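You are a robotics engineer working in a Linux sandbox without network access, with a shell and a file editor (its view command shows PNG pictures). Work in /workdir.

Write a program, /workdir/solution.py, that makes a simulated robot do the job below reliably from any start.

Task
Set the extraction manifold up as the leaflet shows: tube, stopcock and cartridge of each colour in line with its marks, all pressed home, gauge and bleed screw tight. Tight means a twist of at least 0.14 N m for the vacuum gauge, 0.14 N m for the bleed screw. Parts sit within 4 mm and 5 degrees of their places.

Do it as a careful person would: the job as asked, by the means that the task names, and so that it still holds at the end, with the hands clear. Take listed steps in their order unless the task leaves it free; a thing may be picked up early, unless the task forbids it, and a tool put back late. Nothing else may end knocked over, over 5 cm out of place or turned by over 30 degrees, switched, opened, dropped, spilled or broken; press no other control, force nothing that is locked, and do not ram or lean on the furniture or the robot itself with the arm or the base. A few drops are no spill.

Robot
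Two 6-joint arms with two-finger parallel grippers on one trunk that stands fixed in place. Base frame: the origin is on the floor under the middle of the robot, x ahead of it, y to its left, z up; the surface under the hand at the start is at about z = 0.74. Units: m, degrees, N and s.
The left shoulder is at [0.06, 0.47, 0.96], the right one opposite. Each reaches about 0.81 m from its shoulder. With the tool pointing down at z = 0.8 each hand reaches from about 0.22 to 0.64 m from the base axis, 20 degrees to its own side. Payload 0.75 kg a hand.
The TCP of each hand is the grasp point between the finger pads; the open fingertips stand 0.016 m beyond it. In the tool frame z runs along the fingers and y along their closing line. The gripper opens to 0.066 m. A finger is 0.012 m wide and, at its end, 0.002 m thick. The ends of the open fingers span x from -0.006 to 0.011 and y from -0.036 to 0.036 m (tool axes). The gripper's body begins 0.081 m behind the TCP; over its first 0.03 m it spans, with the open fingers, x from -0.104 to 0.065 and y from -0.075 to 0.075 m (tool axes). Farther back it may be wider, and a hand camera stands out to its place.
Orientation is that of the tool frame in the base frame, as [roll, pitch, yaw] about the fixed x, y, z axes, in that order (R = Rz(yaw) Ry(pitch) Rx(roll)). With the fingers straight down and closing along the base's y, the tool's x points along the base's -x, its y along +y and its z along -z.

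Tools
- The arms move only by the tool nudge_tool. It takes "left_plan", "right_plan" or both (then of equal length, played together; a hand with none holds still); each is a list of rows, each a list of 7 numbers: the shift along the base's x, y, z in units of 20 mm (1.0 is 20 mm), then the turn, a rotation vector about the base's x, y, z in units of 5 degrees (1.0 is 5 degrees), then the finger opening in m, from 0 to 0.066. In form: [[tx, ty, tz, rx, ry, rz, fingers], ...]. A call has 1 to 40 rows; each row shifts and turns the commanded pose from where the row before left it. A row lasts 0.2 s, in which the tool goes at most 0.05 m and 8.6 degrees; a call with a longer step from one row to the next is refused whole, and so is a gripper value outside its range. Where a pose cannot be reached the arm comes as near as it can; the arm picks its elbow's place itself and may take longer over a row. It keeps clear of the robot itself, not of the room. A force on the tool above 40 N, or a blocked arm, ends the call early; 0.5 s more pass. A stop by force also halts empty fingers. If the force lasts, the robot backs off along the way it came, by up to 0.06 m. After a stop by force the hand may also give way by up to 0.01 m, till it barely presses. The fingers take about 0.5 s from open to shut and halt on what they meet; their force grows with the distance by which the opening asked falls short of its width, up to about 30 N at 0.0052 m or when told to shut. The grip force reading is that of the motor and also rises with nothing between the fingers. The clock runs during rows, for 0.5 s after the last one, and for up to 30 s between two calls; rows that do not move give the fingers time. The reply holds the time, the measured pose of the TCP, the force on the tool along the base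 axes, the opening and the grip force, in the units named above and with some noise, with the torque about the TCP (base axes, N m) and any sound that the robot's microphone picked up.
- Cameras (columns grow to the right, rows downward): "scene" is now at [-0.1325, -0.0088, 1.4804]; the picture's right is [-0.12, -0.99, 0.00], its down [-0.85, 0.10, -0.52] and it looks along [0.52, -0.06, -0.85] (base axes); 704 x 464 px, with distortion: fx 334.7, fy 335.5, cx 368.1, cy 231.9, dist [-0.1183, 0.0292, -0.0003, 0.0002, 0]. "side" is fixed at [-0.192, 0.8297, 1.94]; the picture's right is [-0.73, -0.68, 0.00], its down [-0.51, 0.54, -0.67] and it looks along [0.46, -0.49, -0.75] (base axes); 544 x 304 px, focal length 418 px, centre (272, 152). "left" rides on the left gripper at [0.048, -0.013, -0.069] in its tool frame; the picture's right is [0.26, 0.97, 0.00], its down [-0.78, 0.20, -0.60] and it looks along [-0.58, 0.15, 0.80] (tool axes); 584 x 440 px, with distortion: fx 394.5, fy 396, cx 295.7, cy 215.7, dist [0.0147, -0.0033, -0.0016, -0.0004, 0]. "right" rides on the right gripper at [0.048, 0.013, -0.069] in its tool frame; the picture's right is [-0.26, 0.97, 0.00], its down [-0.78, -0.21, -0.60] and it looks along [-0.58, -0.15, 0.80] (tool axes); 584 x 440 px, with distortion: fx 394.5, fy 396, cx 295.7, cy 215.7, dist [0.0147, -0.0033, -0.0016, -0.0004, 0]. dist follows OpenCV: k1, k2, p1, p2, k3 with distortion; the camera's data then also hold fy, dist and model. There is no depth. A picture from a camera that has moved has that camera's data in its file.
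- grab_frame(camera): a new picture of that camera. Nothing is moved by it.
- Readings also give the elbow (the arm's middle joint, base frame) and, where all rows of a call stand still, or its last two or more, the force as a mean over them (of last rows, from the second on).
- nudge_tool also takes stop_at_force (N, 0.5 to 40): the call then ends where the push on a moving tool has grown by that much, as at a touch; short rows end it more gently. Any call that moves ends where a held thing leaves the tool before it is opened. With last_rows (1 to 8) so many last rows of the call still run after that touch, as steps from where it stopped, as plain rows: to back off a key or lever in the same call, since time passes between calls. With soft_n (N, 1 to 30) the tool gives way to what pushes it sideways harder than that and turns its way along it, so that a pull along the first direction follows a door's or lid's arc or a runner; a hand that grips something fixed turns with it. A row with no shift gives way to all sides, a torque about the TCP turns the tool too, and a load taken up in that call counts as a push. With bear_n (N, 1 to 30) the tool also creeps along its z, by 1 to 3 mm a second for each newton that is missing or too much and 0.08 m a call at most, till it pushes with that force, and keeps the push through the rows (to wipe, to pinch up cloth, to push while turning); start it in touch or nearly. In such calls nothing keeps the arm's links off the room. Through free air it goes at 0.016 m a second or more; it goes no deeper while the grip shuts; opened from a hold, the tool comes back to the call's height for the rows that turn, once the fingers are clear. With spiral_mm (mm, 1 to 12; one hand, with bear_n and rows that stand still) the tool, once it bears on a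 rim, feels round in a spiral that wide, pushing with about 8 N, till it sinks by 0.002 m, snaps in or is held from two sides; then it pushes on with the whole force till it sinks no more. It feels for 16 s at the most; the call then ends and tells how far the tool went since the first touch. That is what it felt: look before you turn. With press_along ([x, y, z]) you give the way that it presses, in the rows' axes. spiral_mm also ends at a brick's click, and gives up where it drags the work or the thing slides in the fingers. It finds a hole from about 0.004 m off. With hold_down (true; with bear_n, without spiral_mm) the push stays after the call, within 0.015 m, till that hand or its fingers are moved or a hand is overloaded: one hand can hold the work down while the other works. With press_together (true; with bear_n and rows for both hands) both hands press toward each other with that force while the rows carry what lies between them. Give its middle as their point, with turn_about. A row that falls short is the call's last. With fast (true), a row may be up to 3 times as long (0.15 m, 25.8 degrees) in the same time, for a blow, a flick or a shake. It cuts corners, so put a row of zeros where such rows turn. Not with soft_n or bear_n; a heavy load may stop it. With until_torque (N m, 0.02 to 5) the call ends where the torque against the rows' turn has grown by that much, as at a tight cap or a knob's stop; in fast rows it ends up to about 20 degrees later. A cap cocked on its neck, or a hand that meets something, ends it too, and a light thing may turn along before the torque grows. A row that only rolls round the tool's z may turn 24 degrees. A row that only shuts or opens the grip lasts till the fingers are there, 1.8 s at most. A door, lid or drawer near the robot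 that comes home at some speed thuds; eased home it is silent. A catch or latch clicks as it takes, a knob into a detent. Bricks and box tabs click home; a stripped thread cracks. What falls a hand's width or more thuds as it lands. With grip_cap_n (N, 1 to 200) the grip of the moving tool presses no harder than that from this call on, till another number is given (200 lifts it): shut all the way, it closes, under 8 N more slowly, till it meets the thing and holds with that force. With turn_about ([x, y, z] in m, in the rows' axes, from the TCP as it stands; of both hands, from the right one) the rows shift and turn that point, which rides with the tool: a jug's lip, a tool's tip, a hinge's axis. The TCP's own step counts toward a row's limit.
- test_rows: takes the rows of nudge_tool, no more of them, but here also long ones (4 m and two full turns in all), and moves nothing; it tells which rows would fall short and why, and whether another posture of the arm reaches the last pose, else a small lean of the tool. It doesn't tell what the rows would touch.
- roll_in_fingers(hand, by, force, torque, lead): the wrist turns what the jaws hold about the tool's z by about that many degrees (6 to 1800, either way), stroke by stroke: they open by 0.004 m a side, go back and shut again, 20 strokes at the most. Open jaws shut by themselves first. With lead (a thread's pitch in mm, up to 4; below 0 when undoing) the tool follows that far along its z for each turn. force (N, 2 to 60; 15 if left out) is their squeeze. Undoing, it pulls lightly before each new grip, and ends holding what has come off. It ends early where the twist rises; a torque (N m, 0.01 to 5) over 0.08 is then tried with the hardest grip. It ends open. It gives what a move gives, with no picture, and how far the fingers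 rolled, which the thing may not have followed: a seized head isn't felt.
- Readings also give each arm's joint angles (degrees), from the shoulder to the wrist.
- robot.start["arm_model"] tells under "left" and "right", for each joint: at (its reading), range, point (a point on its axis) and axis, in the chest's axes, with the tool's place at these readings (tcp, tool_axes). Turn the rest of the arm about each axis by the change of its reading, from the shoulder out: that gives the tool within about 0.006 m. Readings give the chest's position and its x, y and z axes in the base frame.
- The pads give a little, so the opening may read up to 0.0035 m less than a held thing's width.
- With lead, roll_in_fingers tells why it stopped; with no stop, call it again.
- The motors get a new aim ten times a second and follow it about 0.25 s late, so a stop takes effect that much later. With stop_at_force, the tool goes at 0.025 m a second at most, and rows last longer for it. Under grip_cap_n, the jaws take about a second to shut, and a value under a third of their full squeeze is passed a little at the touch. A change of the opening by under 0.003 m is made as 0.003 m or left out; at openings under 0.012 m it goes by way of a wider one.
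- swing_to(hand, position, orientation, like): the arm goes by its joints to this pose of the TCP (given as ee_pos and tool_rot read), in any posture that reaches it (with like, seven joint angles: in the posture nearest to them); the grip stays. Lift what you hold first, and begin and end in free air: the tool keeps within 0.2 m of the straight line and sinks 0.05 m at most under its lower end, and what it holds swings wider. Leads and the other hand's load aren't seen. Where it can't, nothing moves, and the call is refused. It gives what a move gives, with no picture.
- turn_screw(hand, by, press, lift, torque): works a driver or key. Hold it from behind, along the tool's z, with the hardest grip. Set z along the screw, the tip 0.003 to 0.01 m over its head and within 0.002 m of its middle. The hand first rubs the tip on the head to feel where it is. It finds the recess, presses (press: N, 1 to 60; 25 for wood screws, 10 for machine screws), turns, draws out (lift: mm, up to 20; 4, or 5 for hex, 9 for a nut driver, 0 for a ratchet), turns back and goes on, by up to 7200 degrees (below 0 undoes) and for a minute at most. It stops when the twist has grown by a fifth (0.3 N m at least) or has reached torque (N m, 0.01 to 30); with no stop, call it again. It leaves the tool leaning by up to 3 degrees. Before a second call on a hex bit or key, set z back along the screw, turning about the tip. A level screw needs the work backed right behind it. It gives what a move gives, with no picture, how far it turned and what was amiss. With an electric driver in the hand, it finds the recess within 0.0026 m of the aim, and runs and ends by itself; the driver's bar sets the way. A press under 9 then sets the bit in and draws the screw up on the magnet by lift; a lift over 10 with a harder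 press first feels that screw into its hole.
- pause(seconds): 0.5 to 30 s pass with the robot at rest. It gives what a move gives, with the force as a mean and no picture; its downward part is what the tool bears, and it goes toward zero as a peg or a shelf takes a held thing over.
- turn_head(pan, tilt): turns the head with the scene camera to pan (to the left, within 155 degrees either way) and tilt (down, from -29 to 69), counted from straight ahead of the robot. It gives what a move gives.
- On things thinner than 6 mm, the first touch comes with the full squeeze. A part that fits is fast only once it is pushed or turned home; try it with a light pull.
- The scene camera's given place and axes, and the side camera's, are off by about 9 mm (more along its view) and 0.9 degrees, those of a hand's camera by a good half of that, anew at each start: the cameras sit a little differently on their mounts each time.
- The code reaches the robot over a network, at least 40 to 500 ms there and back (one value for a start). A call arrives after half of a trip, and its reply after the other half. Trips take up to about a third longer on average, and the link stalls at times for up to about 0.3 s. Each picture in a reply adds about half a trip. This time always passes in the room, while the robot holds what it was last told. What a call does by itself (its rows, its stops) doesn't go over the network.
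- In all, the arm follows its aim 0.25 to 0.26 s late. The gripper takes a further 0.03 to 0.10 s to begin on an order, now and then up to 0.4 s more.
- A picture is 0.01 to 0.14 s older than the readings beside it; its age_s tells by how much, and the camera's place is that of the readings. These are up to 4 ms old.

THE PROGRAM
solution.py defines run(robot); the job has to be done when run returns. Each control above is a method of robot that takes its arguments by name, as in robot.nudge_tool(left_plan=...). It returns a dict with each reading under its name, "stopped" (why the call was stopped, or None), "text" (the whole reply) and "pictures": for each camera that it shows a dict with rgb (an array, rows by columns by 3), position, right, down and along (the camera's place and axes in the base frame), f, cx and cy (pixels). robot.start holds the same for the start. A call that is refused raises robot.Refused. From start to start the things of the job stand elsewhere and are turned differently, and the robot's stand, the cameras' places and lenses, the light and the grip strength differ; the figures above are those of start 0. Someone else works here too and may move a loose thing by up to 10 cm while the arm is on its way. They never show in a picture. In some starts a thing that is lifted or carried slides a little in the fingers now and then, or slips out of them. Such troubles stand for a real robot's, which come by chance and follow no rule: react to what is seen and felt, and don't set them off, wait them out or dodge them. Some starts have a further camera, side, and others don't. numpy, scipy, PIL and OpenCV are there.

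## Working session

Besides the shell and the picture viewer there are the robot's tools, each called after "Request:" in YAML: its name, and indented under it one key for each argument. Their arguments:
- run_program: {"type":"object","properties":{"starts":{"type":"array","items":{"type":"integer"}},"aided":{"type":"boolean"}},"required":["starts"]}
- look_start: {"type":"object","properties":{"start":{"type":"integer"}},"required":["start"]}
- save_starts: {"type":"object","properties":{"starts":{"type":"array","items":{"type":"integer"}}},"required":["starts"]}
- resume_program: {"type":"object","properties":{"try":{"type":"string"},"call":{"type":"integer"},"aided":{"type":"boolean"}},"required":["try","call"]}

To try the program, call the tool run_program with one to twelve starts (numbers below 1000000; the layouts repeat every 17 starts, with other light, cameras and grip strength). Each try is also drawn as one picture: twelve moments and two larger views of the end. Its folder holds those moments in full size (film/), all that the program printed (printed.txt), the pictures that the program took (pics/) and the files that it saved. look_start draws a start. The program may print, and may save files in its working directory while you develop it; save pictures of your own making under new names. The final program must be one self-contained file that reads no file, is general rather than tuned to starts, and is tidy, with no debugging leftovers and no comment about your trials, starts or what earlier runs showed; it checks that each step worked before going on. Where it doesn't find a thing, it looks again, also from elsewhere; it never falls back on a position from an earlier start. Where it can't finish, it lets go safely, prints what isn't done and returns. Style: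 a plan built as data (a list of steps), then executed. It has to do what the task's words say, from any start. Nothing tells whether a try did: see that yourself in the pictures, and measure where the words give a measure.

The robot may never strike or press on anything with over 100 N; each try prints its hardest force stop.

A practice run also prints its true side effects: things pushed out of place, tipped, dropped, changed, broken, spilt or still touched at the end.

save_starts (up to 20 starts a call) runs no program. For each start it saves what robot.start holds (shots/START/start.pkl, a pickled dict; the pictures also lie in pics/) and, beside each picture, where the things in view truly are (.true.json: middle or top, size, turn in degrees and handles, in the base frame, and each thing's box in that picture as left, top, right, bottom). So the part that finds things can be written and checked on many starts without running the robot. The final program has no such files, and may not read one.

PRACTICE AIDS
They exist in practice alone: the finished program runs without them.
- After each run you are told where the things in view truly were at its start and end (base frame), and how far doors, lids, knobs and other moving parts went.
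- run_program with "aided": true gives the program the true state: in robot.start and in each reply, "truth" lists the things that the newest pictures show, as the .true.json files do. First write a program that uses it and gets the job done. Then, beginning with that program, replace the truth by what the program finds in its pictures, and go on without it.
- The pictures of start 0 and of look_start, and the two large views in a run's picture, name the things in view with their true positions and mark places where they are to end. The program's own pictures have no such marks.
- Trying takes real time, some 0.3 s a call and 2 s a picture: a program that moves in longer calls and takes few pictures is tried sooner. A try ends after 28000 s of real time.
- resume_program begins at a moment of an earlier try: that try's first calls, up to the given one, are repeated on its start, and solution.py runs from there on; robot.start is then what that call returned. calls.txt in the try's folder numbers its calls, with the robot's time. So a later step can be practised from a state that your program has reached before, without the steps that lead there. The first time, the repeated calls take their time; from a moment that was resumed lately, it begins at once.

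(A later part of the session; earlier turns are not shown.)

```bash
cd /workdir/dev; cat p4_things.py p6_bench.py
```

```text
# ----------------------------------------------------------------------------------------------
# The things on the bench (sizes in mm; each has its origin under its middle)
# ----------------------------------------------------------------------------------------------

Part = namedtuple("Part", "kind colour")
GAUGE, BLEED = Part("gauge", "black"), Part("bleed screw", "brass")
PORT_PITCH, RACK_PITCH = 34, 37
THREAD_X, THREAD_START, THREAD_END = 116, 48.5, 42.3
SEATS = {"tube": 4, "gauge": THREAD_START, "bleed screw": THREAD_START, "stopcock": 42, "cartridge": 70}
BANDS = {"tube": 62, "cartridge": 59, "stopcock": 17}
TANK_FLOOR, TANK_RIM, LID_LEGS, LID_TOP, CARRIER_TOP = 6, 95, 28, 50, 52
STACKING = {"tank": 0.0, "carrier": TANK_FLOOR * MM, "lid": (TANK_RIM - LID_LEGS) * MM}


def seat_at(x, z, yaw=0):
    return planar(x * MM, 0, yaw, z * MM)


def seat_of(part, seat):
    """The inverse of seat_at; only a stopcock has a direction."""
    return seat[0, 3] / MM, seat[2, 3] / MM, yaw_of(seat) * (part.kind == "stopcock")


def seat_for(part):
    """Where a part belongs, on the carrier or on the lid."""
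    x = (COLOURS.index(part.colour) - 2) * PORT_PITCH if part.kind in BANDS else THREAD_X * (1 - 2 * (part == GAUGE))
    return seat_at(x, SEATS[part.kind])


def part_solids(part, x=0, z=0, yaw=0):
    """The solids of a small part whose lowest point is at x, z. What stands high on the lid is no guide
    to the lid's pose."""
    def ring(diameter, bottom, top, look, trust=1.0):
        return Cylinder(x, 0, diameter, z + bottom, z + top, look, trust * (z <= SEATS["stopcock"]))

    if part.kind == "tube":
        return [ring(15, 2, 8, "clear", 0), ring(16, 8, 50, "clear", 0.5), ring(16, 50, 73.5, part.colour),
                ring(16, 73.5, 75, "clear", 0.2)]
    if part.kind == "cartridge":
        return [ring(4, 0, 10, "clear", 0.3), ring(16, 12, 46, "clear", 0.5), ring(16, 46, 72, part.colour),
                ring(20, 72.5, 74, "clear", 0.2)]
    if part.kind == "stopcock":
        handle = [box(2.8, (-14.6, -10.7), (10.4, 25.5), part.colour), box(6, (-10.7, 0), (15, 21), part.colour, 0)]
        return [ring(4, 0, 8, "white", 0.3), ring(12, 8, 26, part.colour), ring(12, 26, 36, "white"),
                *[Hull(apply(seat_at(x, z, yaw), s.corners) / MM, s.look, s.trust) for s in handle]]
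    stem = [ring(8, 0, 8, "brass", 0), ring(13, 8, 17, "brass", 0)]
    if part.kind == "gauge":
        return stem + [ring(40, 17, 34, "black"), ring(37.5, 34, 35, "black"), ring(35.8, 35, 35, "white")]
    return stem + [ring(25.6, 17, 28.3, "brass"), ring(24.6, 28.3, 29, "brass")]


class Thing:
    """Something that stands on the bench, with the small parts that it holds."""

    def __init__(self, name, size, solids, probes, walls=None):
        self.name, self.size, self.solids, self.own_probes = name, size, solids, probes
        self.walls = walls
        self.holds = {}
        self.frame = None
        self.stack = [self]
        self._models = {}

    @property
    def is_rack(self):
        return self.name.endswith("rack")

    @property
    def bulk(self):
        """What a hand must keep clear of."""
        return self.walls or self.model

    def outline(self, margin=0.0):
        """The corners of its footprint, in its own axes."""
        half = np.array(self.size[:2]) * MM / 2 + margin
        return np.array([(x * half[0], y * half[1], 0) for x, y in ((1, 1), (-1, 1), (-1, -1), (1, -1))])

    @property
    def model(self):
        key = frozenset(self.holds.items())
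        if key not in self._models:
            parts = [solid for part, seat in self.holds.items() for solid in part_solids(part, *seat)]
            self._models[key] = Model(self.solids + parts)
        return self._models[key]

    @property
    def probes(self):
        """Points of the thing, with the kind of surface that shows there."""
        marks = {kind: (height, "vivid") for kind, height in BANDS.items()}
        marks.update({"gauge": (35, "white"), "bleed screw": (27, "yellow")})
        return self.own_probes + [(x, 0, z + marks[part.kind][0], marks[part.kind][1], 2)
                                  for part, (x, z, *_) in self.holds.items()]

    def move_to(self, frame):
        """Shifts and turns it on the map, with all that it stands on or that stands on it."""
        change = frame @ inverse(self.frame)
        for thing in self.stack:
            x, y, _ = apply(change, thing.frame[:3, 3])
            thing.frame = planar(x, y, yaw_of(change), thing.frame[2, 3]) @ pose(rotation=thing.frame[:3, :3])

    def carry(self, thing):
        thing.stack = self.stack
        self.stack.append(thing)

    @contextmanager
    def lacking(self, part):
        """Leaves one part out for a while."""
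        holds, self.holds = self.holds, {other: seat for other, seat in self.holds.items() if other != part}
        try:
            yield
        finally:
            self.holds = holds

    def seat(self, part):
        return seat_at(*self.holds[part])


def grid(xs, ys, zs, kind, weight=1.0):
    return [(x, y, z, kind, weight) for x in xs for y in ys for z in zs]


def make_tank():
    """Each glass surface tints what lies behind it, so the tank is made of thin sheets."""
    def sheet(level):
        return level - 0.05, level

    solids = [box(279.4, 77.4, (-2, TANK_RIM), "glass edges"), box(268.4, 66, (7, TANK_RIM), "glass edges"),
              box(268.4, 66, sheet(7), "glass", 0)]
    for side in (1, -1):
        for x, y, bottom in ((139.7, 38.7, -2), (134.2, 33, 7)):
            solids += [box(2 * x, sheet(side * y), (bottom, TANK_RIM), "glass", 0),
                       box(sheet(side * x), 2 * y, (bottom, TANK_RIM), "glass", 0)]
        solids += [box(279.4, (side * 33, side * 38.7), sheet(TANK_RIM), "glass", 0),
                   box((side * 134.2, side * 139.7), 66, sheet(TANK_RIM), "glass", 0)]
    probes = grid((-132, -90, -45, 0, 45, 90, 132), (-33, 33), (8, 48, 87), "tinted")
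    walls = [box(280, (side * 33, side * 39), (0, TANK_RIM), "glass", 0) for side in (1, -1)]
    walls += [box((side * 134, side * 140), 78, (0, TANK_RIM), "glass", 0) for side in (1, -1)]
    return Thing("tank", (280, 78, TANK_RIM), solids, probes, Model(walls))


def make_carrier():
    solids = [box(265, 62, (0, 4), "white"), box(244, 38, (47, CARRIER_TOP), "white"),
              box(170, 32, (4, 20), "grey", 0)]
    solids += [Cylinder(side * 108, 0, 14, 4, 84, "white") for side in (1, -1)]
    probes = grid((-112, -88, -51, -17, 17, 51, 88, 112), (-13, 0, 13), (CARRIER_TOP,), "white", 0.4)
    probes += grid((-125, 125), (-24, 24), (4,), "white", 0.5)
    for index, colour in enumerate(COLOURS):
        x = (index - 2) * PORT_PITCH
        solids += [Cylinder(x, 0, 17.5, CARRIER_TOP, CARRIER_TOP, "grey", 0.4),
                   box((x - 9, x + 9), (-19.1, -11.5), (47, CARRIER_TOP + 0.1), colour)]
        probes += [(x, -15, CARRIER_TOP, colour, 2), (x, 0, CARRIER_TOP, "dark", 0.6)]
    return Thing("carrier", (265, 62, 84), solids, probes)


def make_lid():
    solids = [box(280, 78, (30, 38), "white"), box(279, 77, (LID_LEGS, 30), "black", 0),
              box(265, 26, (38, LID_TOP), "white"), box((132, 152), 6, (41, 47), "brass", 0)]
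    solids += [Cylinder(x, y, 8, 1, LID_LEGS, "black", 0.5) for x in (-129, 129) for y in (-28, 28)]
    solids += [Cylinder(x, 0, 11, LID_TOP, LID_TOP, "grey", 0.5) for x in (-THREAD_X, THREAD_X)]
    probes = grid((-130, -95, 95, 130), (-30, 30), (38,), "white") + grid((-51, -17, 17, 51), (0, 30), (44,), "white")
    for index, colour in enumerate(COLOURS):
        x = (index - 2) * PORT_PITCH
        solids += [Cylinder(x, -26, 16.8, 38, 38, colour), Cylinder(x, 0, 4.3, LID_TOP - 1.3, LID_TOP - 1.3, "dark", 2, 3)]
        probes.append((x, -26, 38, colour, 3))
    return Thing("lid", (304, 78, LID_TOP), solids, probes)


def make_leaflet():
    """A board that leans back from the front edge of its footprint."""
    board = Hull([(x, y, z) for x in (-212, 212) for y, z in ((-80, 0), (80, 257), (80, 0))], "white", 0)
    probes = []
    for share in (0.04, 0.3, 0.6, 0.96):
        y, z = 160 * share - 80, round(257 * share)
        probes += grid((-200, -140, -70, 0, 70, 140, 200), (y,), (z,), "white")
        probes += grid((-226, 226), (y,), (z,), "white", -1)
    probes += grid((-200, -100, 0, 100, 200), (-92,), (0,), "white", -1)
    probes += grid((-200, -100, 0, 100, 200), (88,), (272,), "white", -1)
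    return Thing("leaflet", (424, 160, 257), [board], probes)


def make_stray(part):
    """A small part on its own; its one probe is the middle of its colour."""
    stray = Thing(f"{part.colour} {part.kind}", (40, 40, 75), [], [(0, 0, {**BANDS, "gauge": 26, "bleed screw": 20}[part.kind], part.colour, 1)])
    stray.holds = {part: (0, 0)}
    return stray


# For each kind of rack: its length, width and height, and how high above the bench its parts stand.
RACKS = {"tube": (190, 44, 30, 4), "cartridge": (190, 44, 34, 4), "stopcock": (190, 48, 16, 8),
         "screw": (130, 56, 18, 10)}


def make_rack(kind, colours=COLOURS):
    length, width, height, foot = RACKS[kind]
    xs, ys = np.linspace(-1, 1, 6) * (length / 2 - 6), (6 - width / 2, width / 2 - 6)
    probes = grid(xs, ys, (3, height), "dark", 0.5)
    probes += grid((-length / 2 - 12, length / 2 + 12), (0,), (height // 2,), "dark", -1)
    rack = Thing(kind + " rack", (length, width, height), [box(length, width, (0, height), "dark")], probes)
    if kind == "screw":
        rack.holds = {BLEED: (-33, foot), GAUGE: (33, foot)}
    else:
        rack.holds = {Part(kind, colour): ((index - 2) * RACK_PITCH, foot) for index, colour in enumerate(colours)}
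    return rack
# ----------------------------------------------------------------------------------------------
# The map of the bench
# ----------------------------------------------------------------------------------------------

MAP_CENTRE, MAP_REACH, MAP_CELL = np.array([0.5, 0.0]), np.array([0.4, 0.75]), 5 * MM


def silhouette(picture, thing, grow):
    """The pixels that a thing may cover."""
    pixels = picture.project(apply(thing.frame, thing.model.corners)).clip(-2000, 2000)
    mask = np.zeros(picture.colours.shape[:2], np.uint8)
    cv2.fillConvexPoly(mask, cv2.convexHull(np.rint(pixels).astype(np.int32)), 1)
    return cv2.dilate(mask, np.ones((2 * grow + 1, 2 * grow + 1))) > 0


class Bench:
    """Where the things stand, and on which cells of the map there is ground for them."""

    def __init__(self, robot):
        self.robot = robot
        self.tank, self.carrier, self.lid, self.leaflet = make_tank(), make_carrier(), make_lid(), make_leaflet()
        self.racks, self.ground = [], None
        self.stray, self.last_seen = None, None

    @property
    def things(self):
        """All that is not in a hand."""
        things = [self.tank, self.carrier, self.lid, *self.racks, self.leaflet]
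        return [t for t in things + [self.stray] * bool(self.stray and self.stray.holds) if t.frame is not None]

    def lose(self, thing, part, place):
        """Takes a thing, or else a part of it, off the map: it lies anyhow, near the place."""
        if part:
            thing.holds.pop(part, None)
            thing = make_stray(part)
        thing.frame, self.stray, self.last_seen = None, thing, place

    def take_in(self, frame):
        """Puts the stray on the map. It stays a stray only if it is a small part that is not in a hole of its own."""
        stray, sunk = self.stray, BENCH - lowest(self.stray.model, frame)
        stray.frame, self.last_seen = lift(sunk * (sunk > -5 * MM)) @ frame, frame[:3, 3]
        if stray.holds:
            for thing, seat in self.holes():
                off = inverse(thing.frame @ seat) @ frame
                if np.linalg.norm(off[:3, 3]) < 8 * MM and lean_of(off) < 10:
                    part, = stray.holds
                    thing.holds[part], self.stray = seat_of(part, seat @ planar(0, 0, yaw_of(off))), None
            return
        self.stray = None
        if lean_of(frame) < 3 and frame[2, 3] < BENCH + 0.012:
            inside = stray is self.carrier and np.linalg.norm((frame - self.tank.frame)[:2, 3]) < 0.02
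            stray.frame = planar(*frame[:2, 3], yaw_of(frame), BENCH + inside * STACKING["carrier"])
            if inside:
                self.tank.frame = planar(*frame[:2, 3], yaw_of(frame), BENCH)
                self.tank.carry(stray)

    def gaps(self, points, most):
        """How far each point is from the bench and from the things on it, up to some distance."""
        gaps = np.minimum(points[:, 2] - BENCH, most)
        for thing in self.things:
            local, corners = apply(inverse(thing.frame), points), thing.bulk.corners
            near = ((local > corners.min(0) - most) & (local < corners.max(0) + most)).all(1)
            if near.any():
                gaps[near] = np.minimum(gaps[near], thing.bulk.gap(local[near]))
        return gaps

    def slots(self):
        """The free places for the stray part in its rack."""
        part, = self.stray.holds
        kind = "screw" if part in (GAUGE, BLEED) else part.kind
        rack = next(rack for rack in self.racks if rack.name.startswith(kind))
        seats = make_rack(kind).holds
        return [(rack, seat_at(*seat)) for other, seat in seats.items()
                if all(abs(held[0] - seat[0]) > 1 for held in rack.holds.values()) and (kind != "screw" or other == part)]

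    def holes(self):
        """The places in which the stray part is as good as put away."""
        part, = self.stray.holds
        return self.slots() + [(self.carrier, seat_for(part))] * (part.kind == "tube")

    def well_inside(self, places):
        """Whether places are on the bench and some way from its edge."""
        cells = np.rint((places[..., :2] - MAP_CENTRE + MAP_REACH) / MAP_CELL).astype(int).clip(0, np.array(self.ground.shape) - 1)
        return cv2.erode(self.ground, np.ones((5, 5)), borderValue=0)[cells[..., 0], cells[..., 1]] > 0

    def picture(self):
        return Picture(self.robot.grab_frame(camera="scene")["pictures"]["scene"])

    def survey(self):
        """Finds all things in the scene camera's picture; returns those that it doesn't find."""
        picture, self.racks = self.picture(), [make_rack(kind) for kind in RACKS]
        kinds = kinds_in(picture)
        bare, missing = kinds["bench"].copy(), []
        for group in ([self.lid], [self.tank], [self.carrier], list(self.racks), [self.leaflet]):
            while group:
                (score, frame), thing = max(((self._search(picture, kinds, t), t) for t in group), key=lambda f: f[0][0])
                group.remove(thing)
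                thing.frame = frame
                if score < 0.3:
                    missing.append(thing)
                elif thing is not self.leaflet:
                    bare[silhouette(picture, thing, 3)] = 1
                    for image in kinds.values():
                        image[silhouette(picture, thing, 0)] = 0
        xs, ys = [np.arange(c - r, c + r, MAP_CELL) for c, r in zip(MAP_CENTRE, MAP_REACH)]
        pixels = picture.project(np.stack(np.meshgrid(xs, ys, [BENCH], indexing="ij"), -1)[:, :, 0])
        ground = ((picture.sample(pixels, bare) > 0.5) & picture.shows(pixels)).astype(np.uint8)
        self.ground = cv2.erode(cv2.medianBlur(ground, 3), np.ones((5, 5)))
        return missing

    def locate(self, thing):
        """Looks round the place of a thing with the scene camera, and follows it on the map if it has moved."""
        picture = self.picture()
        kinds = kinds_in(picture)
        for other in self.things:
            if other not in thing.stack + [self.leaflet, self.tank]:
                for image in kinds.values():
                    image[silhouette(picture, other, 0)] = 0
        score, frame = search_bench(picture, kinds, thing.probes, thing.frame[:2, 3], (0.14, 0.14),
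                                    yaw_of(thing.frame) + np.arange(-40, 41, 2), 3 * MM, 1, thing.frame[2, 3])[0]
        log('LOCATE', thing.name, score, fmt(frame))  #D
        if score > 0.3 and np.linalg.norm(apply(frame, thing.outline()) - apply(thing.frame, thing.outline()), axis=1).max() > 0.025:
            thing.move_to(frame)

    def _search(self, picture, kinds, thing):
        if thing is self.leaflet:
            return search_bench(picture, kinds, thing.probes, (0.8, 0), (0.2, 0.4), np.arange(-120, -59, 3), 6 * MM, 1)[0]
        yaws = np.arange(0, 360, 4) if thing in (self.lid, self.carrier) else np.arange(-180, 0, 4)
        score, frame = search_bench(picture, kinds, thing.probes, (0.48, 0), (0.3, 0.58), yaws, 4 * MM, 1)[0]
        return search_bench(picture, kinds, thing.probes, frame[:2, 3], (0.01, 0.01),
                            yaw_of(frame) + np.arange(-5, 6), 1.5 * MM, 1)[0]
```

```bash
cd /workdir/dev; cat p3_vision.py; cat fl.py
```

```text
# ----------------------------------------------------------------------------------------------
# Pictures, and fitting models to them
# ----------------------------------------------------------------------------------------------

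def tones(colours):
    """Brightness, green against red and blue against green, as logarithms."""
    logs = np.log(np.maximum(colours, 0) + 0.08)
    return np.stack([np.log(np.maximum(colours.mean(-1), 0) + 0.08),
                     logs[..., 1] - logs[..., 0], logs[..., 2] - logs[..., 1]], -1)


def bench_colour(pixels):
    """The commonest warm, bright colour among the pixels."""
    pixels = pixels.reshape(-1, 3)
    level = pixels.mean(1)
    pixels = pixels[(level > 0.55 * np.percentile(level, 90)) & (pixels.max(1) < 252)] + 1
    casts = np.log(pixels[:, 1:] / pixels[:, :2])
    counts, reds, blues = np.histogram2d(*casts.T, bins=100, range=[(-0.6, 0.4)] * 2)
    counts = cv2.GaussianBlur(counts, (0, 0), 1.2)
    peaks = np.argwhere((counts == cv2.dilate(counts, np.ones((5, 5)))) & (counts > 0.25 * counts.max()))
    red, blue = peaks[np.argmin(peaks.sum(1))]
    near = np.hypot(casts[:, 0] - reds[red] - 0.005, casts[:, 1] - blues[blue] - 0.005) < 0.03
    return np.median(pixels[near], 0)


class Picture:
    """A picture with its lens and the camera's pose; colours are multiples of the bench's."""

    def __init__(self, data, frame=None, bench=None):
        axes = np.column_stack([data["right"], data["down"], data["along"]])
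        self.frame = pose(data["position"], Rotation.from_matrix(axes).as_matrix()) if frame is None else frame
        self.focal = np.array([data["f"], data.get("fy", data["f"])])
        self.centre = np.array([data["cx"], data["cy"]])
        self.distortion = np.array(data.get("dist", np.zeros(5)), float)
        rgb = np.asarray(data["rgb"], np.float32)
        self.size = np.array(rgb.shape[1::-1])
        small = cv2.blur(rgb, (3, 3))[::3, ::3].reshape(-1, 3)
        self.bench = bench_colour(small) if bench is None else bench
        ratios = small / self.bench
        bare = (np.abs(tones(ratios)[:, 1:]).max(1) < 0.035) & (ratios.mean(1) > 0.5)
        level = np.median(ratios[bare]) if bare.mean() > 0.04 else np.percentile(ratios.mean(1), 90) / 1.1
        self.colours = (rgb / (self.bench * level)).astype(np.float32)

    @property
    def eye(self):
        return self.frame[:3, 3]

    def project(self, points):
        """Pixels of points; those behind or far beside the camera land far outside the picture."""
        seen = (points - self.eye) @ self.frame[:3, :3]
        depth = np.maximum(seen[..., 2], 1e-6)
        x, y = np.clip(seen[..., 0] / depth, -9, 9), np.clip(seen[..., 1] / depth, -9, 9)
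        k1, k2, p1, p2, k3 = self.distortion
        square = np.minimum(x * x + y * y, 2.5)
        radial = 1 + square * (k1 + square * (k2 + square * k3))
        bent = np.stack([x * radial + 2 * p1 * x * y + p2 * (square + 2 * x * x),
                         y * radial + 2 * p2 * x * y + p1 * (square + 2 * y * y)], -1)
        return bent * self.focal + self.centre - 0.5

    def rays(self, pixels):
        lens = np.array([[self.focal[0], 0, self.centre[0]], [0, self.focal[1], self.centre[1]], [0, 0, 1]])
        flat = cv2.undistortPoints(np.asarray(pixels, float).reshape(-1, 1, 2) + 0.5, lens, self.distortion)
        return unit(np.column_stack([flat[:, 0], np.ones(len(flat))])) @ self.frame[:3, :3].T

    def shows(self, pixels, margin=0):
        return ((pixels > margin) & (pixels < self.size - 1 - margin)).all(-1)

    def sample(self, pixels, image=None):
        pixels = pixels.astype(np.float32)
        return cv2.remap(self.colours if image is None else image, pixels[..., 0], pixels[..., 1],
                         cv2.INTER_LINEAR, borderMode=cv2.BORDER_REPLICATE)


class Matches:
    """The edges of a model that should show in a picture, and where they are found in it."""

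    def __init__(self, picture, model, frame, others, search):
        self.picture = picture
        points, tangents, trust, glass = model.edges(apply(inverse(frame), picture.eye))
        placed = apply(frame, points)
        pixels = picture.project(placed)
        along = picture.project(placed + tangents @ frame[:3, :3].T * MM) - pixels
        scale = np.linalg.norm(along, axis=1)
        stride = np.ceil(4.0 / (scale * EDGE_SPACING / MM + 1e-6)).clip(1, 99).astype(int)
        index = np.flatnonzero(picture.shows(pixels, 5) & (np.arange(len(points)) % stride == 0))
        self.count = 0
        if len(index):
            index, sides = self._showing(index, placed, pixels, unit(along), glass, [(model, frame)] + others)
            self.count = len(index)
        self.index, self.points, self.trust = index, points[index], trust[index]
        self.normals = unit(along[index]) @ np.array([[0.0, 1.0], [-1.0, 0.0]])
        self.pixels = pixels[index]
        self.shifts = self.steps = np.zeros((0, 2 * search + 1))
        if self.count:
            self.shifts, self.steps = self._search(sides, glass[index], search)

    def _showing(self, index, placed, pixels, along, glass, scene):
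        """Keeps the edge points that are in sight and have a clear, lone step of colour."""
        picture = self.picture
        away = placed[index] - picture.eye
        reach = np.linalg.norm(away, axis=1)
        index = index[trace(scene, picture.eye, away / reach[:, None], reach)[1] > 0.4]
        if not len(index):
            return index, None
        normals = along[index] @ np.array([[0.0, 1.0], [-1.0, 0.0]])
        probes = pixels[index, None] + np.array([-2.2, -0.5, 0.5, 2.2])[:, None] * normals[:, None]
        sides = tones(trace(scene, picture.eye, picture.rays(probes))).reshape(-1, 4, 3)
        weights = np.array([1.0, 4.0, 3.0])
        step = np.linalg.norm((sides[:, 2] - sides[:, 1]) * weights, axis=1)
        clutter = sum(np.linalg.norm((sides[:, a] - sides[:, b]) * weights, axis=1) for a, b in ((0, 1), (2, 3)))
        keep = (step > np.where(glass[index], 0.08, 0.12)) & (clutter < 0.4 * step)
        return index[keep], sides[keep, 1:3]

    def _search(self, sides, glass, search):
        """The steps of colour along each normal: where they lie, and how like the expected one they are."""
        offsets = np.arange(-search - 4, search + 5)
        along = self.normals @ np.array([[0.0, 1.0], [-1.0, 0.0]])
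        line = self.pixels[:, None] + offsets[:, None] * self.normals[:, None]
        spread = np.where(glass, 2.0, 1.0)[:, None, None] * along[:, None]
        profile = np.mean([self.picture.sample(line + k * spread) for k in (-1.5, -0.5, 0.5, 1.5)], 0)
        profile = cv2.sepFilter2D(profile, -1, np.array([0.25, 0.5, 0.25]), np.ones(1))
        shades, expected = tones(profile), sides[:, 1] - sides[:, 0]
        tint = cv2.sepFilter2D(shades[..., 1], -1, np.array([-1.0, -1.0, 0, 1.0, 1.0]), np.ones(1))
        strength = np.where(glass[:, None], (tint * np.sign(expected[:, 1:2]))[:, 1:-1],
                            np.linalg.norm(profile[:, 2:] - profile[:, :-2], axis=2))[:, 2:-2]
        before, peak, after = strength[:, :-2], strength[:, 1:-1], strength[:, 2:]
        left, right = shades[:, 2:-6], shades[:, 6:-2]
        size = np.linalg.norm(expected[:, 1:], axis=1, keepdims=True)
        grain = 0.02 * (np.exp(-sides[..., 0].min(1, keepdims=True)) - 0.8)
        slack = np.column_stack([0.22 + 0.4 * np.abs(expected[:, 0]),
                                 0.02 + 0.4 * size + grain, 0.03 + 0.4 * size + grain])
        cost = (((right - left - 0.85 * expected[:, None]) / slack[:, None]) ** 2).sum(2)
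        for seen, side in ((left, sides[:, 0]), (right, sides[:, 1])):
            vivid = np.linalg.norm(side[:, 1:], axis=1, keepdims=True)
            slack = np.array([0.6, 0.05, 0.07]) + np.array([0, 0.45, 0.45]) * (vivid + 0.3 * size + 2 * grain)
            cost += np.minimum((((seen - side[:, None]) / slack[:, None]) ** 2).sum(2), 5)
        faint = np.where(glass, 0.03, 0.05)[:, None]
        quality = np.exp(-cost / 6) * np.maximum(peak, 0) ** 2 / (peak ** 2 + faint ** 2)
        quality *= (peak >= before) & (peak > after)
        within = (0.5 * (after - before) / np.maximum(2 * peak - before - after, 1e-6)).clip(-0.5, 0.5)
        return offsets[4:-4] + within, quality

    def predict(self, frame):
        """How many pixels each edge shifts along its normal if the model stands at frame."""
        return ((self.picture.project(apply(frame, self.points)) - self.pixels) * self.normals).sum(1)


class Fit:
    """The pose of a model that best explains the edges in a picture with other things in it.

    The pose may leave the guess by about slack = (mm along x, y, z, degrees about x, y, z), about the
    pivot and in the room's axes or in given ones of the model. Edges are searched for within fewer and
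    fewer pixels.
    """

    def __init__(self, picture, model, others, guess, slack, pivot=(0, 0, 0), searches=(24, 8, 4), axes=None):
        self.guess, self.pivot = guess, np.asarray(pivot, float)
        axes = guess[:3, :3].T if axes is None else axes
        root = np.kron(np.eye(2), axes) / np.r_[np.array(slack[:3]) * MM, np.radians(slack[3:])]
        self.stiffness = root @ root.T
        self.change = np.zeros(6)
        for search in searches:
            self.matches = Matches(picture, model, self.frame, others, search)
            if search > 6 and self.matches.steps.any():
                self._vote(search)
            for tolerance in np.geomspace(1.0 + search / 6, 0.7 + search / 16, 4):
                self._improve(tolerance)
        self._judge()

    def moved(self, change):
        rotation = turn(change[3:])
        return self.guess @ pose(self.pivot + change[:3] - rotation @ self.pivot, rotation)

    @property
    def frame(self):
        return self.moved(self.change)

    def _linearise(self):
        shifts = self.matches.predict(self.frame)
        moved = [self.matches.predict(self.moved(self.change + 1e-6 * axis)) for axis in np.eye(6)]
        return shifts, (np.column_stack(moved) - shifts[:, None]) / 1e-6

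    def _nearest(self, shifts, tolerance):
        """For each edge, how far the likeliest step lies from it, and how good that step is."""
        errors = shifts[:, None] - self.matches.shifts
        best = np.argmax(self.matches.steps / (1 + (errors / (2 * tolerance)) ** 2), 1)[:, None]
        return np.take_along_axis(errors, best, 1)[:, 0], np.take_along_axis(self.matches.steps, best, 1)[:, 0]

    def _vote(self, search):
        """Draws poses from handfuls of steps and takes the one that the most telling edges agree with."""
        slopes, steps, trust = self._linearise()[1], self.matches.steps, self.matches.trust
        spread = np.linalg.inv(slopes.T @ (slopes * trust[:, None]) / 4 + self.stiffness)
        say = np.sqrt(((slopes @ spread) * slopes).sum(1)) * trust
        chances = (steps ** 2 * say[:, None]).ravel()
        drawn = np.random.default_rng(0).choice(chances.size, (1500, 8), p=chances / chances.sum())
        chosen, shifts = slopes[drawn // steps.shape[1]], self.matches.shifts.ravel()[drawn][..., None]
        across = chosen.transpose(0, 2, 1) / 2
        changes = np.linalg.solve(across @ chosen + self.stiffness,
                                  across @ shifts - (self.stiffness @ self.change)[:, None])[..., 0]
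        changes[0] = 0
        width = 0.8 + search / 16
        near = cv2.GaussianBlur(steps, (0, 0), width, sigmaY=0.01, borderType=cv2.BORDER_CONSTANT) * 2.5 * width
        near = np.pad(np.minimum(near, steps.max(1, keepdims=True)), ((0, 0), (1, 1)))
        columns = np.rint(changes @ slopes.T).astype(int).clip(-search - 1, search + 1) + search + 1
        strain = (((self.change + changes) @ self.stiffness) * (self.change + changes)).sum(1)
        self.change = self.change + changes[np.argmax(near[np.arange(len(say)), columns] @ say / say.sum() - 0.004 * strain)]

    def _improve(self, tolerance):
        shifts, slopes = self._linearise()
        errors, quality = self._nearest(shifts, tolerance)
        weights = quality * self.matches.trust / (1 + (errors / tolerance) ** 2) ** 2 / (2 * tolerance) ** 2
        self.information = slopes.T @ (slopes * weights[:, None]) + self.stiffness
        self.change = self.change - np.linalg.solve(
            self.information, slopes.T @ (weights * errors) + self.stiffness @ self.change)

    def _judge(self):
        """support is the share of the expected edges that are where the model puts them, weakest the
        same for the direction with the least of it, and doubt how far the pivot may be off."""
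        shifts, slopes = self._linearise()
        errors, quality = self._nearest(shifts, 1.0)
        trust = self.matches.trust
        agreed = trust * (np.abs(errors) < 1.5) * (quality > 0.12)
        expected, found = [slopes.T @ (slopes * share[:, None]) / 20 + self.stiffness for share in (trust, agreed)]
        self.support = agreed.sum() / (trust.sum() + 5)
        self.weakest = min(np.linalg.eigvals(np.linalg.solve(expected, found)).real.min(), self.support)
        self.doubt = np.sqrt(np.trace(np.linalg.inv(self.information)[:3, :3]))


def ramp(values, start, end):
    return np.clip((values - start) / (end - start), 0, 1)


def kinds_in(picture):
    """For each kind of surface, how much each pixel looks like it (0 to 1)."""
    shades = tones(cv2.GaussianBlur(picture.colours, (0, 0), 0.7))
    level, green, blue = np.exp(shades[..., 0]) - 0.08, shades[..., 1], shades[..., 2]
    neutral = tones(np.array(LOOKS["white"][:3]))[1:] / 2
    cast = shades[..., 1:] - neutral
    vivid = ramp(np.linalg.norm(cast, axis=2), 0.15, 0.45) * ramp(level, 0.16, 0.26)
    kinds = {}
    for name in COLOURS:
        kinds[name] = vivid * ramp(unit(cast) @ unit(tones(np.array(LOOKS[name][:3]))[1:] - neutral), 0.72, 0.9)
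    kinds["vivid"] = np.max([kinds[name] for name in COLOURS], 0)
    kinds["dark"] = ramp(level, 0.7, 0.5) * (1 - vivid)
    kinds["white"] = ramp(blue, 0.04, 0.09) * ramp(level, 0.75, 0.95) * (1 - vivid)
    kinds["tinted"] = ramp(green, 0.012, 0.04) * ramp(level, 0.6, 0.75) * ramp(blue - green, 0.04, 0.01) * (1 - vivid)
    kinds["bench"] = ramp(green, 0.04, 0.02) * ramp(blue, 0.08, 0.04) * ramp(level, 0.55, 0.7) * (1 - vivid)
    return {name: image.astype(np.float32) for name, image in kinds.items()}


def search_bench(picture, kinds, probes, centre, reach, yaws, cell, wanted=3, base=BENCH):
    """The likeliest poses, with scores, of a thing that stands within reach = (x, y) of the centre.

    Probes are (x, y, z in mm, kind of surface, weight) in the thing's own axes.
    """
    margin = int(np.ceil(max(np.hypot(p[0], p[1]) for p in probes) * MM / cell)) + 1
    counts = [int(r / cell) for r in reach]
    xs, ys = [c + np.arange(-n - margin, n + margin + 1) * cell for c, n in zip(centre, counts)]
    grid = np.stack(np.meshgrid(xs, ys, indexing="ij"), -1)
    layers = {}
    for height in {p[2] for p in probes}:
        pixels = picture.project(np.dstack([grid, np.full(grid.shape[:2], base + height * MM)]))
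        for kind in {p[3] for p in probes if p[2] == height}:
            layers[height, kind] = picture.sample(pixels, kinds[kind]) * picture.shows(pixels)
    scores = np.zeros((len(yaws), 2 * counts[0] + 1, 2 * counts[1] + 1), np.float32)
    offsets = np.array([p[:3] for p in probes]) * MM
    for score, yaw in zip(scores, yaws):
        for (i, j, _), probe in zip(np.rint(apply(planar(0, 0, yaw), offsets) / cell).astype(int) + margin, probes):
            score += probe[4] * layers[probe[2], probe[3]][i:i + score.shape[0], j:j + score.shape[1]]
    scores /= sum(p[4] for p in probes if p[4] > 0)
    best = scores.max(0)
    found = []
    for _ in range(wanted):
        i, j = np.unravel_index(best.argmax(), best.shape)
        found.append((best[i, j], planar(xs[i + margin], ys[j + margin], yaws[scores[:, i, j].argmax()], base)))
        cv2.circle(best, (int(j), int(i)), int(0.025 / cell), -9, -1)
    return found


def fingers(opening):
    """Both fingers in the tool's axes."""
    solids = []
    for side in (1, -1):
        inner = opening / MM / 2 - 0.1
        tip = [(x, side * (inner + y), 16) for x in (-1.5, 8.5) for y in (0, 1.7)]
        knee = [(x, side * (inner + y), -29) for x in (-17.6, 17.6) for y in (4.45, 21.3)]
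        root = [(x, side * (inner + y), z) for x, z in ((-19, -29), (19, -27), (30, -37), (30, -60), (-28, -60))
                for y in (4, 26)]
        solids += [Hull(tip + knee, "finger"), Hull(root, "finger", 0)]
    return Model(solids)


# loader for fits.pkl: L=Run('030_start0'); L.fits ; L.picture(rec)
from dv import *
import re
G={'__name__':'sol'}
load('p1_base.py','p2_solids.py','p3_vision.py','p4_things.py','p5_arm.py','p6_bench.py','p7_hand.py','p8_racks.py','p9_plan.py','p10_fitter.py','p11_crew.py','p12_strays.py',g=G)
G.update(log=lambda *a:None, fmt=lambda f:'', rel=lambda *a:None, truth=lambda *a:None, checkpoint=lambda c:None)
globals().update({k:v for k,v in G.items() if not k.startswith('__')})
class U(pickle.Unpickler):
    def persistent_load(self,p): return None if p=='robot' else G[p]
class Run:
    def __init__(s,n):
        s.d=rundir(n); s.fits=U(open(s.d+'/fits.pkl','rb')).load()
        s.files=sorted([f for f in glob.glob(s.d+'/pics/*.png') if '/000_' not in f],key=lambda f:int(re.search(r'(\d+)_[^/]*$',f).group(1)))
    def by(s,n): return [r for r in s.fits if r['n']==n]
    def data(s,k):
        f=s.files[k]; d=json.load(open(f[:-4]+'.json')); d['rgb']=np.array(Image.open(f).convert('RGB')); return d
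    def raw(s,n): return s.data(s.by(n)[0]['k'])['rgb'][::-1,::-1]
    def picture(s,r): return Picture(s.data(r['k']),r['frame'],r['bench'])
    def ck(s,c): return U(open(s.d+'/ck%d.pkl'%c,'rb')).load()[0]
def draw(pic,model,frame,box,sc=4,gamma=0.7):
    """raw crop (unflipped box x0,y0,x1,y1 in flipped coordinates) with all model edge points"""
    im=np.clip(pic.colours*pic.bench*(170/pic.bench.mean()),0,255); im=(255*(im/255)**gamma).astype('uint8')[::-1,::-1]
    x0,y0,x1,y1=box; im=np.ascontiguousarray(cv2.resize(im[y0:y1,x0:x1],None,fx=sc,fy=sc,interpolation=cv2.INTER_CUBIC))
    if model is not None:
        px=pic.size-1-pic.project(apply(frame,model.edges(apply(inverse(frame),pic.eye))[0]))
        for p in px: cv2.circle(im,tuple(int(v) for v in ((p-(x0,y0)+0.5)*sc-0.5)*16),22,(0,255,255),-1,cv2.LINE_AA,4)
    return im
def around(pic,model,frame,m=14):
    px=pic.size-1-pic.project(apply(frame,model.corners)); lo=np.maximum(px.min(0)-m,0).astype(int); hi=np.minimum(px.max(0)+m,pic.size).astype(int)
    return (*lo,*hi)
Cylinder.through=0
```

```bash
cd /workdir/dev; cat p2_solids.py; cat ed.py mk.sh s.sh l.sh
```

```text
# ----------------------------------------------------------------------------------------------
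# Solid models
# ----------------------------------------------------------------------------------------------

# How each material looks, as a multiple of the bench's red, green and blue, and how opaque it is.
LOOKS = {
    "white": (1.20, 1.27, 1.42, 1.0),
    "grey": (0.60, 0.63, 0.70, 1.0),
    "dark": (0.41, 0.45, 0.54, 1.0),
    "black": (0.22, 0.23, 0.27, 1.0),
    "finger": (0.16, 0.17, 0.19, 1.0),
    "brass": (0.80, 0.62, 0.17, 1.0),
    "clear": (0.62, 0.68, 0.78, 0.65),
    "glass": (0.62, 0.82, 0.85, 0.14),
    "glass edges": (1.0, 1.0, 1.0, 0.0),
    "red": (1.10, 0.38, 0.40, 1.0),
    "yellow": (1.30, 1.18, 0.40, 1.0),
    "green": (0.42, 0.88, 0.60, 1.0),
    "blue": (0.42, 0.65, 1.38, 1.0),
    "purple": (0.72, 0.52, 1.18, 1.0),
}
SIDE_LIGHT = np.array([0.56, 0.53, 0.48])
EDGE_SPACING = 1.25 * MM


class Hull:
    """A convex solid with flat faces. trust tells how far a fit may rely on its edges."""

    through = 0

    def __init__(self, corners, look, trust=1.0):
        self.corners, self.look, self.trust = np.array(corners, float) * MM, look, trust
        hull = ConvexHull(self.corners)
        self.planes = hull.equations[np.unique(hull.equations.round(5), axis=0, return_index=True)[1]]
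        self.lines = sorted(
            tuple(sorted(set(hull.simplices[face]) & set(hull.simplices[other])))
            for face, others in enumerate(hull.neighbors) for other in others
            if face < other and hull.equations[face, :3] @ hull.equations[other, :3] < 0.95)

    def edges(self):
        points, tangents = [], []
        for first, second in self.lines:
            start, span = self.corners[first], self.corners[second] - self.corners[first]
            count = int(np.linalg.norm(span) / EDGE_SPACING - 0.33)
            points.append(start + np.outer((np.arange(count) + 1) / (count + 1), span))
            tangents.append(np.tile(unit(span), (count, 1)))
        return np.vstack(points), np.vstack(tangents)


class Cylinder:
    """An upright cylinder; one of no height is a printed disc or the mouth of a hole. A countersunk mouth
    shows through the last few mm of what lies over it."""

    def __init__(self, x, y, diameter, bottom, top, look, trust=1.0, through=0):
        self.flat, self.through = top == bottom, through * MM
        top += 0.05 * self.flat
        self.shape = np.array([x, y, diameter / 2, bottom, top]) * MM
        self.look, self.trust = look, trust
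        x, y, radius = x * MM, y * MM, diameter / 2 * MM
        self.corners = np.array([(x + radius * np.cos(a), y + radius * np.sin(a), z * MM)
                                 for a in np.arange(8) * np.pi / 4 for z in (bottom, top)])

    def edges(self):
        x, y, radius, bottom, top = self.shape
        count = 24 if radius > 5.3 * MM else 12
        angles = np.arange(count) * 2 * np.pi / count
        outward = np.column_stack([np.cos(angles), np.sin(angles), 0 * angles])
        heights = (top,) if self.flat else (bottom, top)
        return (np.vstack([(x, y, z) + radius * outward for z in heights]),
                np.vstack([np.cross(UP, outward)] * len(heights)))

    def outline(self, eye):
        """Points on the two lines that bound the cylinder as seen from the eye."""
        x, y, radius, bottom, top = self.shape
        count = int((top - bottom) / (1.5 * MM) - 0.33)
        toward = np.arctan2(eye[1] - y, eye[0] - x)
        spread = np.arccos(min(1.0, radius / (np.hypot(eye[0] - x, eye[1] - y) + 1e-9)))
        return np.array([(x + radius * np.cos(a), y + radius * np.sin(a), z)
                         for a in (toward - spread, toward + spread)
                         for z in np.linspace(bottom, top, max(count, 0) + 2)[1:-1]]).reshape(-1, 3)


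def box(xs, ys, zs, look, trust=1.0):
    """A box between the given limits in mm; a single number stands for a width about zero."""
    xs, ys, zs = [(-v / 2, v / 2) if np.isscalar(v) else v for v in (xs, ys, zs)]
    return Hull([(x, y, z) for x in xs for y in ys for z in zs], look, trust)


class Model:
    """Solids that are fixed to one another."""

    def __init__(self, solids):
        self.solids = solids
        self.rounds = [s for s in solids if isinstance(s, Cylinder)]
        hulls = [s for s in solids if isinstance(s, Hull)]
        self.shapes = np.array([s.shape for s in self.rounds]).reshape(-1, 5)
        most = max([len(s.planes) for s in hulls], default=1)
        self.planes = np.array([np.resize(s.planes, (most, 4)) for s in hulls]).reshape(-1, most, 4)
        self.looks = np.array([LOOKS[s.look] for s in self.rounds + hulls])
        self.corners = np.vstack([s.corners for s in solids])
        self.fixed_edges = [(*s.edges(), s) for s in solids if s.trust]

    def edges(self, eye):
        """Points, tangents, trust and glassiness of all edges that may show from the eye."""
        found = list(self.fixed_edges)
        for solid in self.rounds:
            if solid.trust:
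                points = solid.outline(eye)
                found.append((points, np.tile(UP, (len(points), 1)), solid))
        counts = [len(f[0]) for f in found]
        return (np.vstack([f[0] + f[2].through * unit(eye - f[0]) for f in found]), np.vstack([f[1] for f in found]),
                np.repeat([f[2].trust for f in found], counts),
                np.repeat([f[2].look.startswith("glass") for f in found], counts))

    def gap(self, points):
        """How far each point is from the nearest solid, at least."""
        sideways = np.linalg.norm(points[:, None, :2] - self.shapes[:, :2], axis=2) - self.shapes[:, 2]
        rounds = np.maximum(sideways, np.maximum(self.shapes[:, 3] - points[:, 2:], points[:, 2:] - self.shapes[:, 4]))
        hulls = (self.planes[..., :3] @ points.T + self.planes[..., 3:]).max(1).T
        return np.hstack([rounds, hulls]).min(1)

    def hits(self, eye, rays):
        """Distance to each solid along each ray (infinite for a miss), and whether it is hit from above."""
        with np.errstate(divide="ignore", invalid="ignore"):
            offset = eye[:2] - self.shapes[:, :2]
            flat = (rays[:, :2] ** 2).sum(1)[:, None] + 1e-12
            half = rays[:, :2] @ offset.T
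            root = np.sqrt(half ** 2 - flat * ((offset ** 2).sum(1) - self.shapes[:, 2] ** 2))
            low, high = [(self.shapes[:, k] - eye[2]) / rays[:, 2:] for k in (3, 4)]
            side, cap = (-half - root) / flat, np.minimum(low, high)
            enter, leave = np.maximum(side, cap), np.minimum((-half + root) / flat, np.maximum(low, high))
            round_hits = np.where((enter < leave) & (enter > 0), enter, np.inf) - [s.through for s in self.rounds]
            round_tops = (cap > side) & (rays[:, 2:] < 0)
            slope = (rays @ self.planes[..., :3].reshape(-1, 3).T).reshape(len(rays), *self.planes.shape[:2])
            reach = -(self.planes[..., :3] @ eye + self.planes[..., 3]) / slope
            entries = np.where(slope < 0, reach, -np.inf)
            enter, leave = entries.max(2), np.where(slope > 0, reach, np.inf).min(2)
            hull_hits = np.where((enter < leave) & (enter > 0), enter, np.inf)
            hull_tops = self.planes[np.arange(len(self.planes)), entries.argmax(2), 2] > 0.8
        return np.hstack([round_hits, hull_hits]), np.hstack([round_tops, hull_tops])


def lowest(model, frame):
    return apply(frame, model.corners)[:, 2].min()


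def trace(scene, eye, rays, reach=None):
    """The colour that each ray meets in a scene of (model, pose) pairs, and how much light gets
    as far as reach."""
    distances, tops, looks = [], [], []
    for model, frame in scene:
        distance, top = model.hits(apply(inverse(frame), eye), rays @ frame[:3, :3])
        met = np.isfinite(distance).any(0)
        distances.append(distance[:, met])
        tops.append(top[:, met])
        looks.append(model.looks[met])
    distances, tops, looks = np.hstack(distances), np.hstack(tops), np.vstack(looks)
    order = np.argsort(distances, 1)[:, :9]
    distances, tops = np.take_along_axis(distances, order, 1), np.take_along_axis(tops, order, 1)
    opacity = looks[order, 3] * np.isfinite(distances)
    colours = looks[order, :3] * np.where((tops | (opacity < 1))[..., None], 1.0, SIDE_LIGHT)
    through = np.cumprod(np.column_stack([np.ones(len(rays)), 1 - opacity]), 1)
    colour = (colours * (opacity * through[:, :-1])[..., None]).sum(1) + through[:, -1:]
    if reach is None:
        return colour
    return colour, np.prod(1 - opacity * (distances < reach[:, None] - 0.4 * MM), 1)


def sub(fn,a,b,n=1):
    s=open('/workdir/dev/'+fn).read(); assert a in s,(fn,a); open('/workdir/dev/'+fn,'w').write(s.replace(a,b) if n==0 else s.replace(a,b,n))
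def cut(fn,a,b,new):
    s=open('/workdir/dev/'+fn).read(); i=s.index(a); j=s.index(b,i) if b else len(s); open('/workdir/dev/'+fn,'w').write(s[:i]+new+s[j:])
#!/bin/bash
# mk.sh parts... -> solution.py
cd /workdir/dev; python - "$@" <<'P'
import sys
open('/workdir/solution.py','w').write('\n\n\n'.join(open(p).read().strip('\n') for p in sys.argv[1:])+'\n')
P
python -m py_compile /workdir/solution.py
python names.py /workdir/solution.py
#!/bin/bash
# s.sh run-prefix : short summary of every start of a run
for d in /workdir/runs/$1*/; do echo "== $(basename $d)"; grep -E "${2:-TROUBLE|CRASH|DONE|SNAP|NIP|stopped|thud|crack|MOVE}" $d/log.txt | grep -v 'torque grew' | sed -E 's/ +/ /g; s/\[ /[/g; s/ [0-9]+s\]/]/; s/\|-?0.0 -?0.0//g; s/ 740.0//g' | cut -c1-${W:-200}; done
#!/bin/bash
# l.sh run [from-regex] [n lines] [filter-out]
f=$(ls -d /workdir/runs/$1*/ | tail -1)log.txt
sed -n "/${2:-.}/,\$p" $f | grep -vE "${4:-miss|read_rack}" | head -${3:-60} | sed -E 's/ +/ /g; s/\[ /[/g; s/ [0-9]+s\]/]/' | cut -c1-${W:-210}
```

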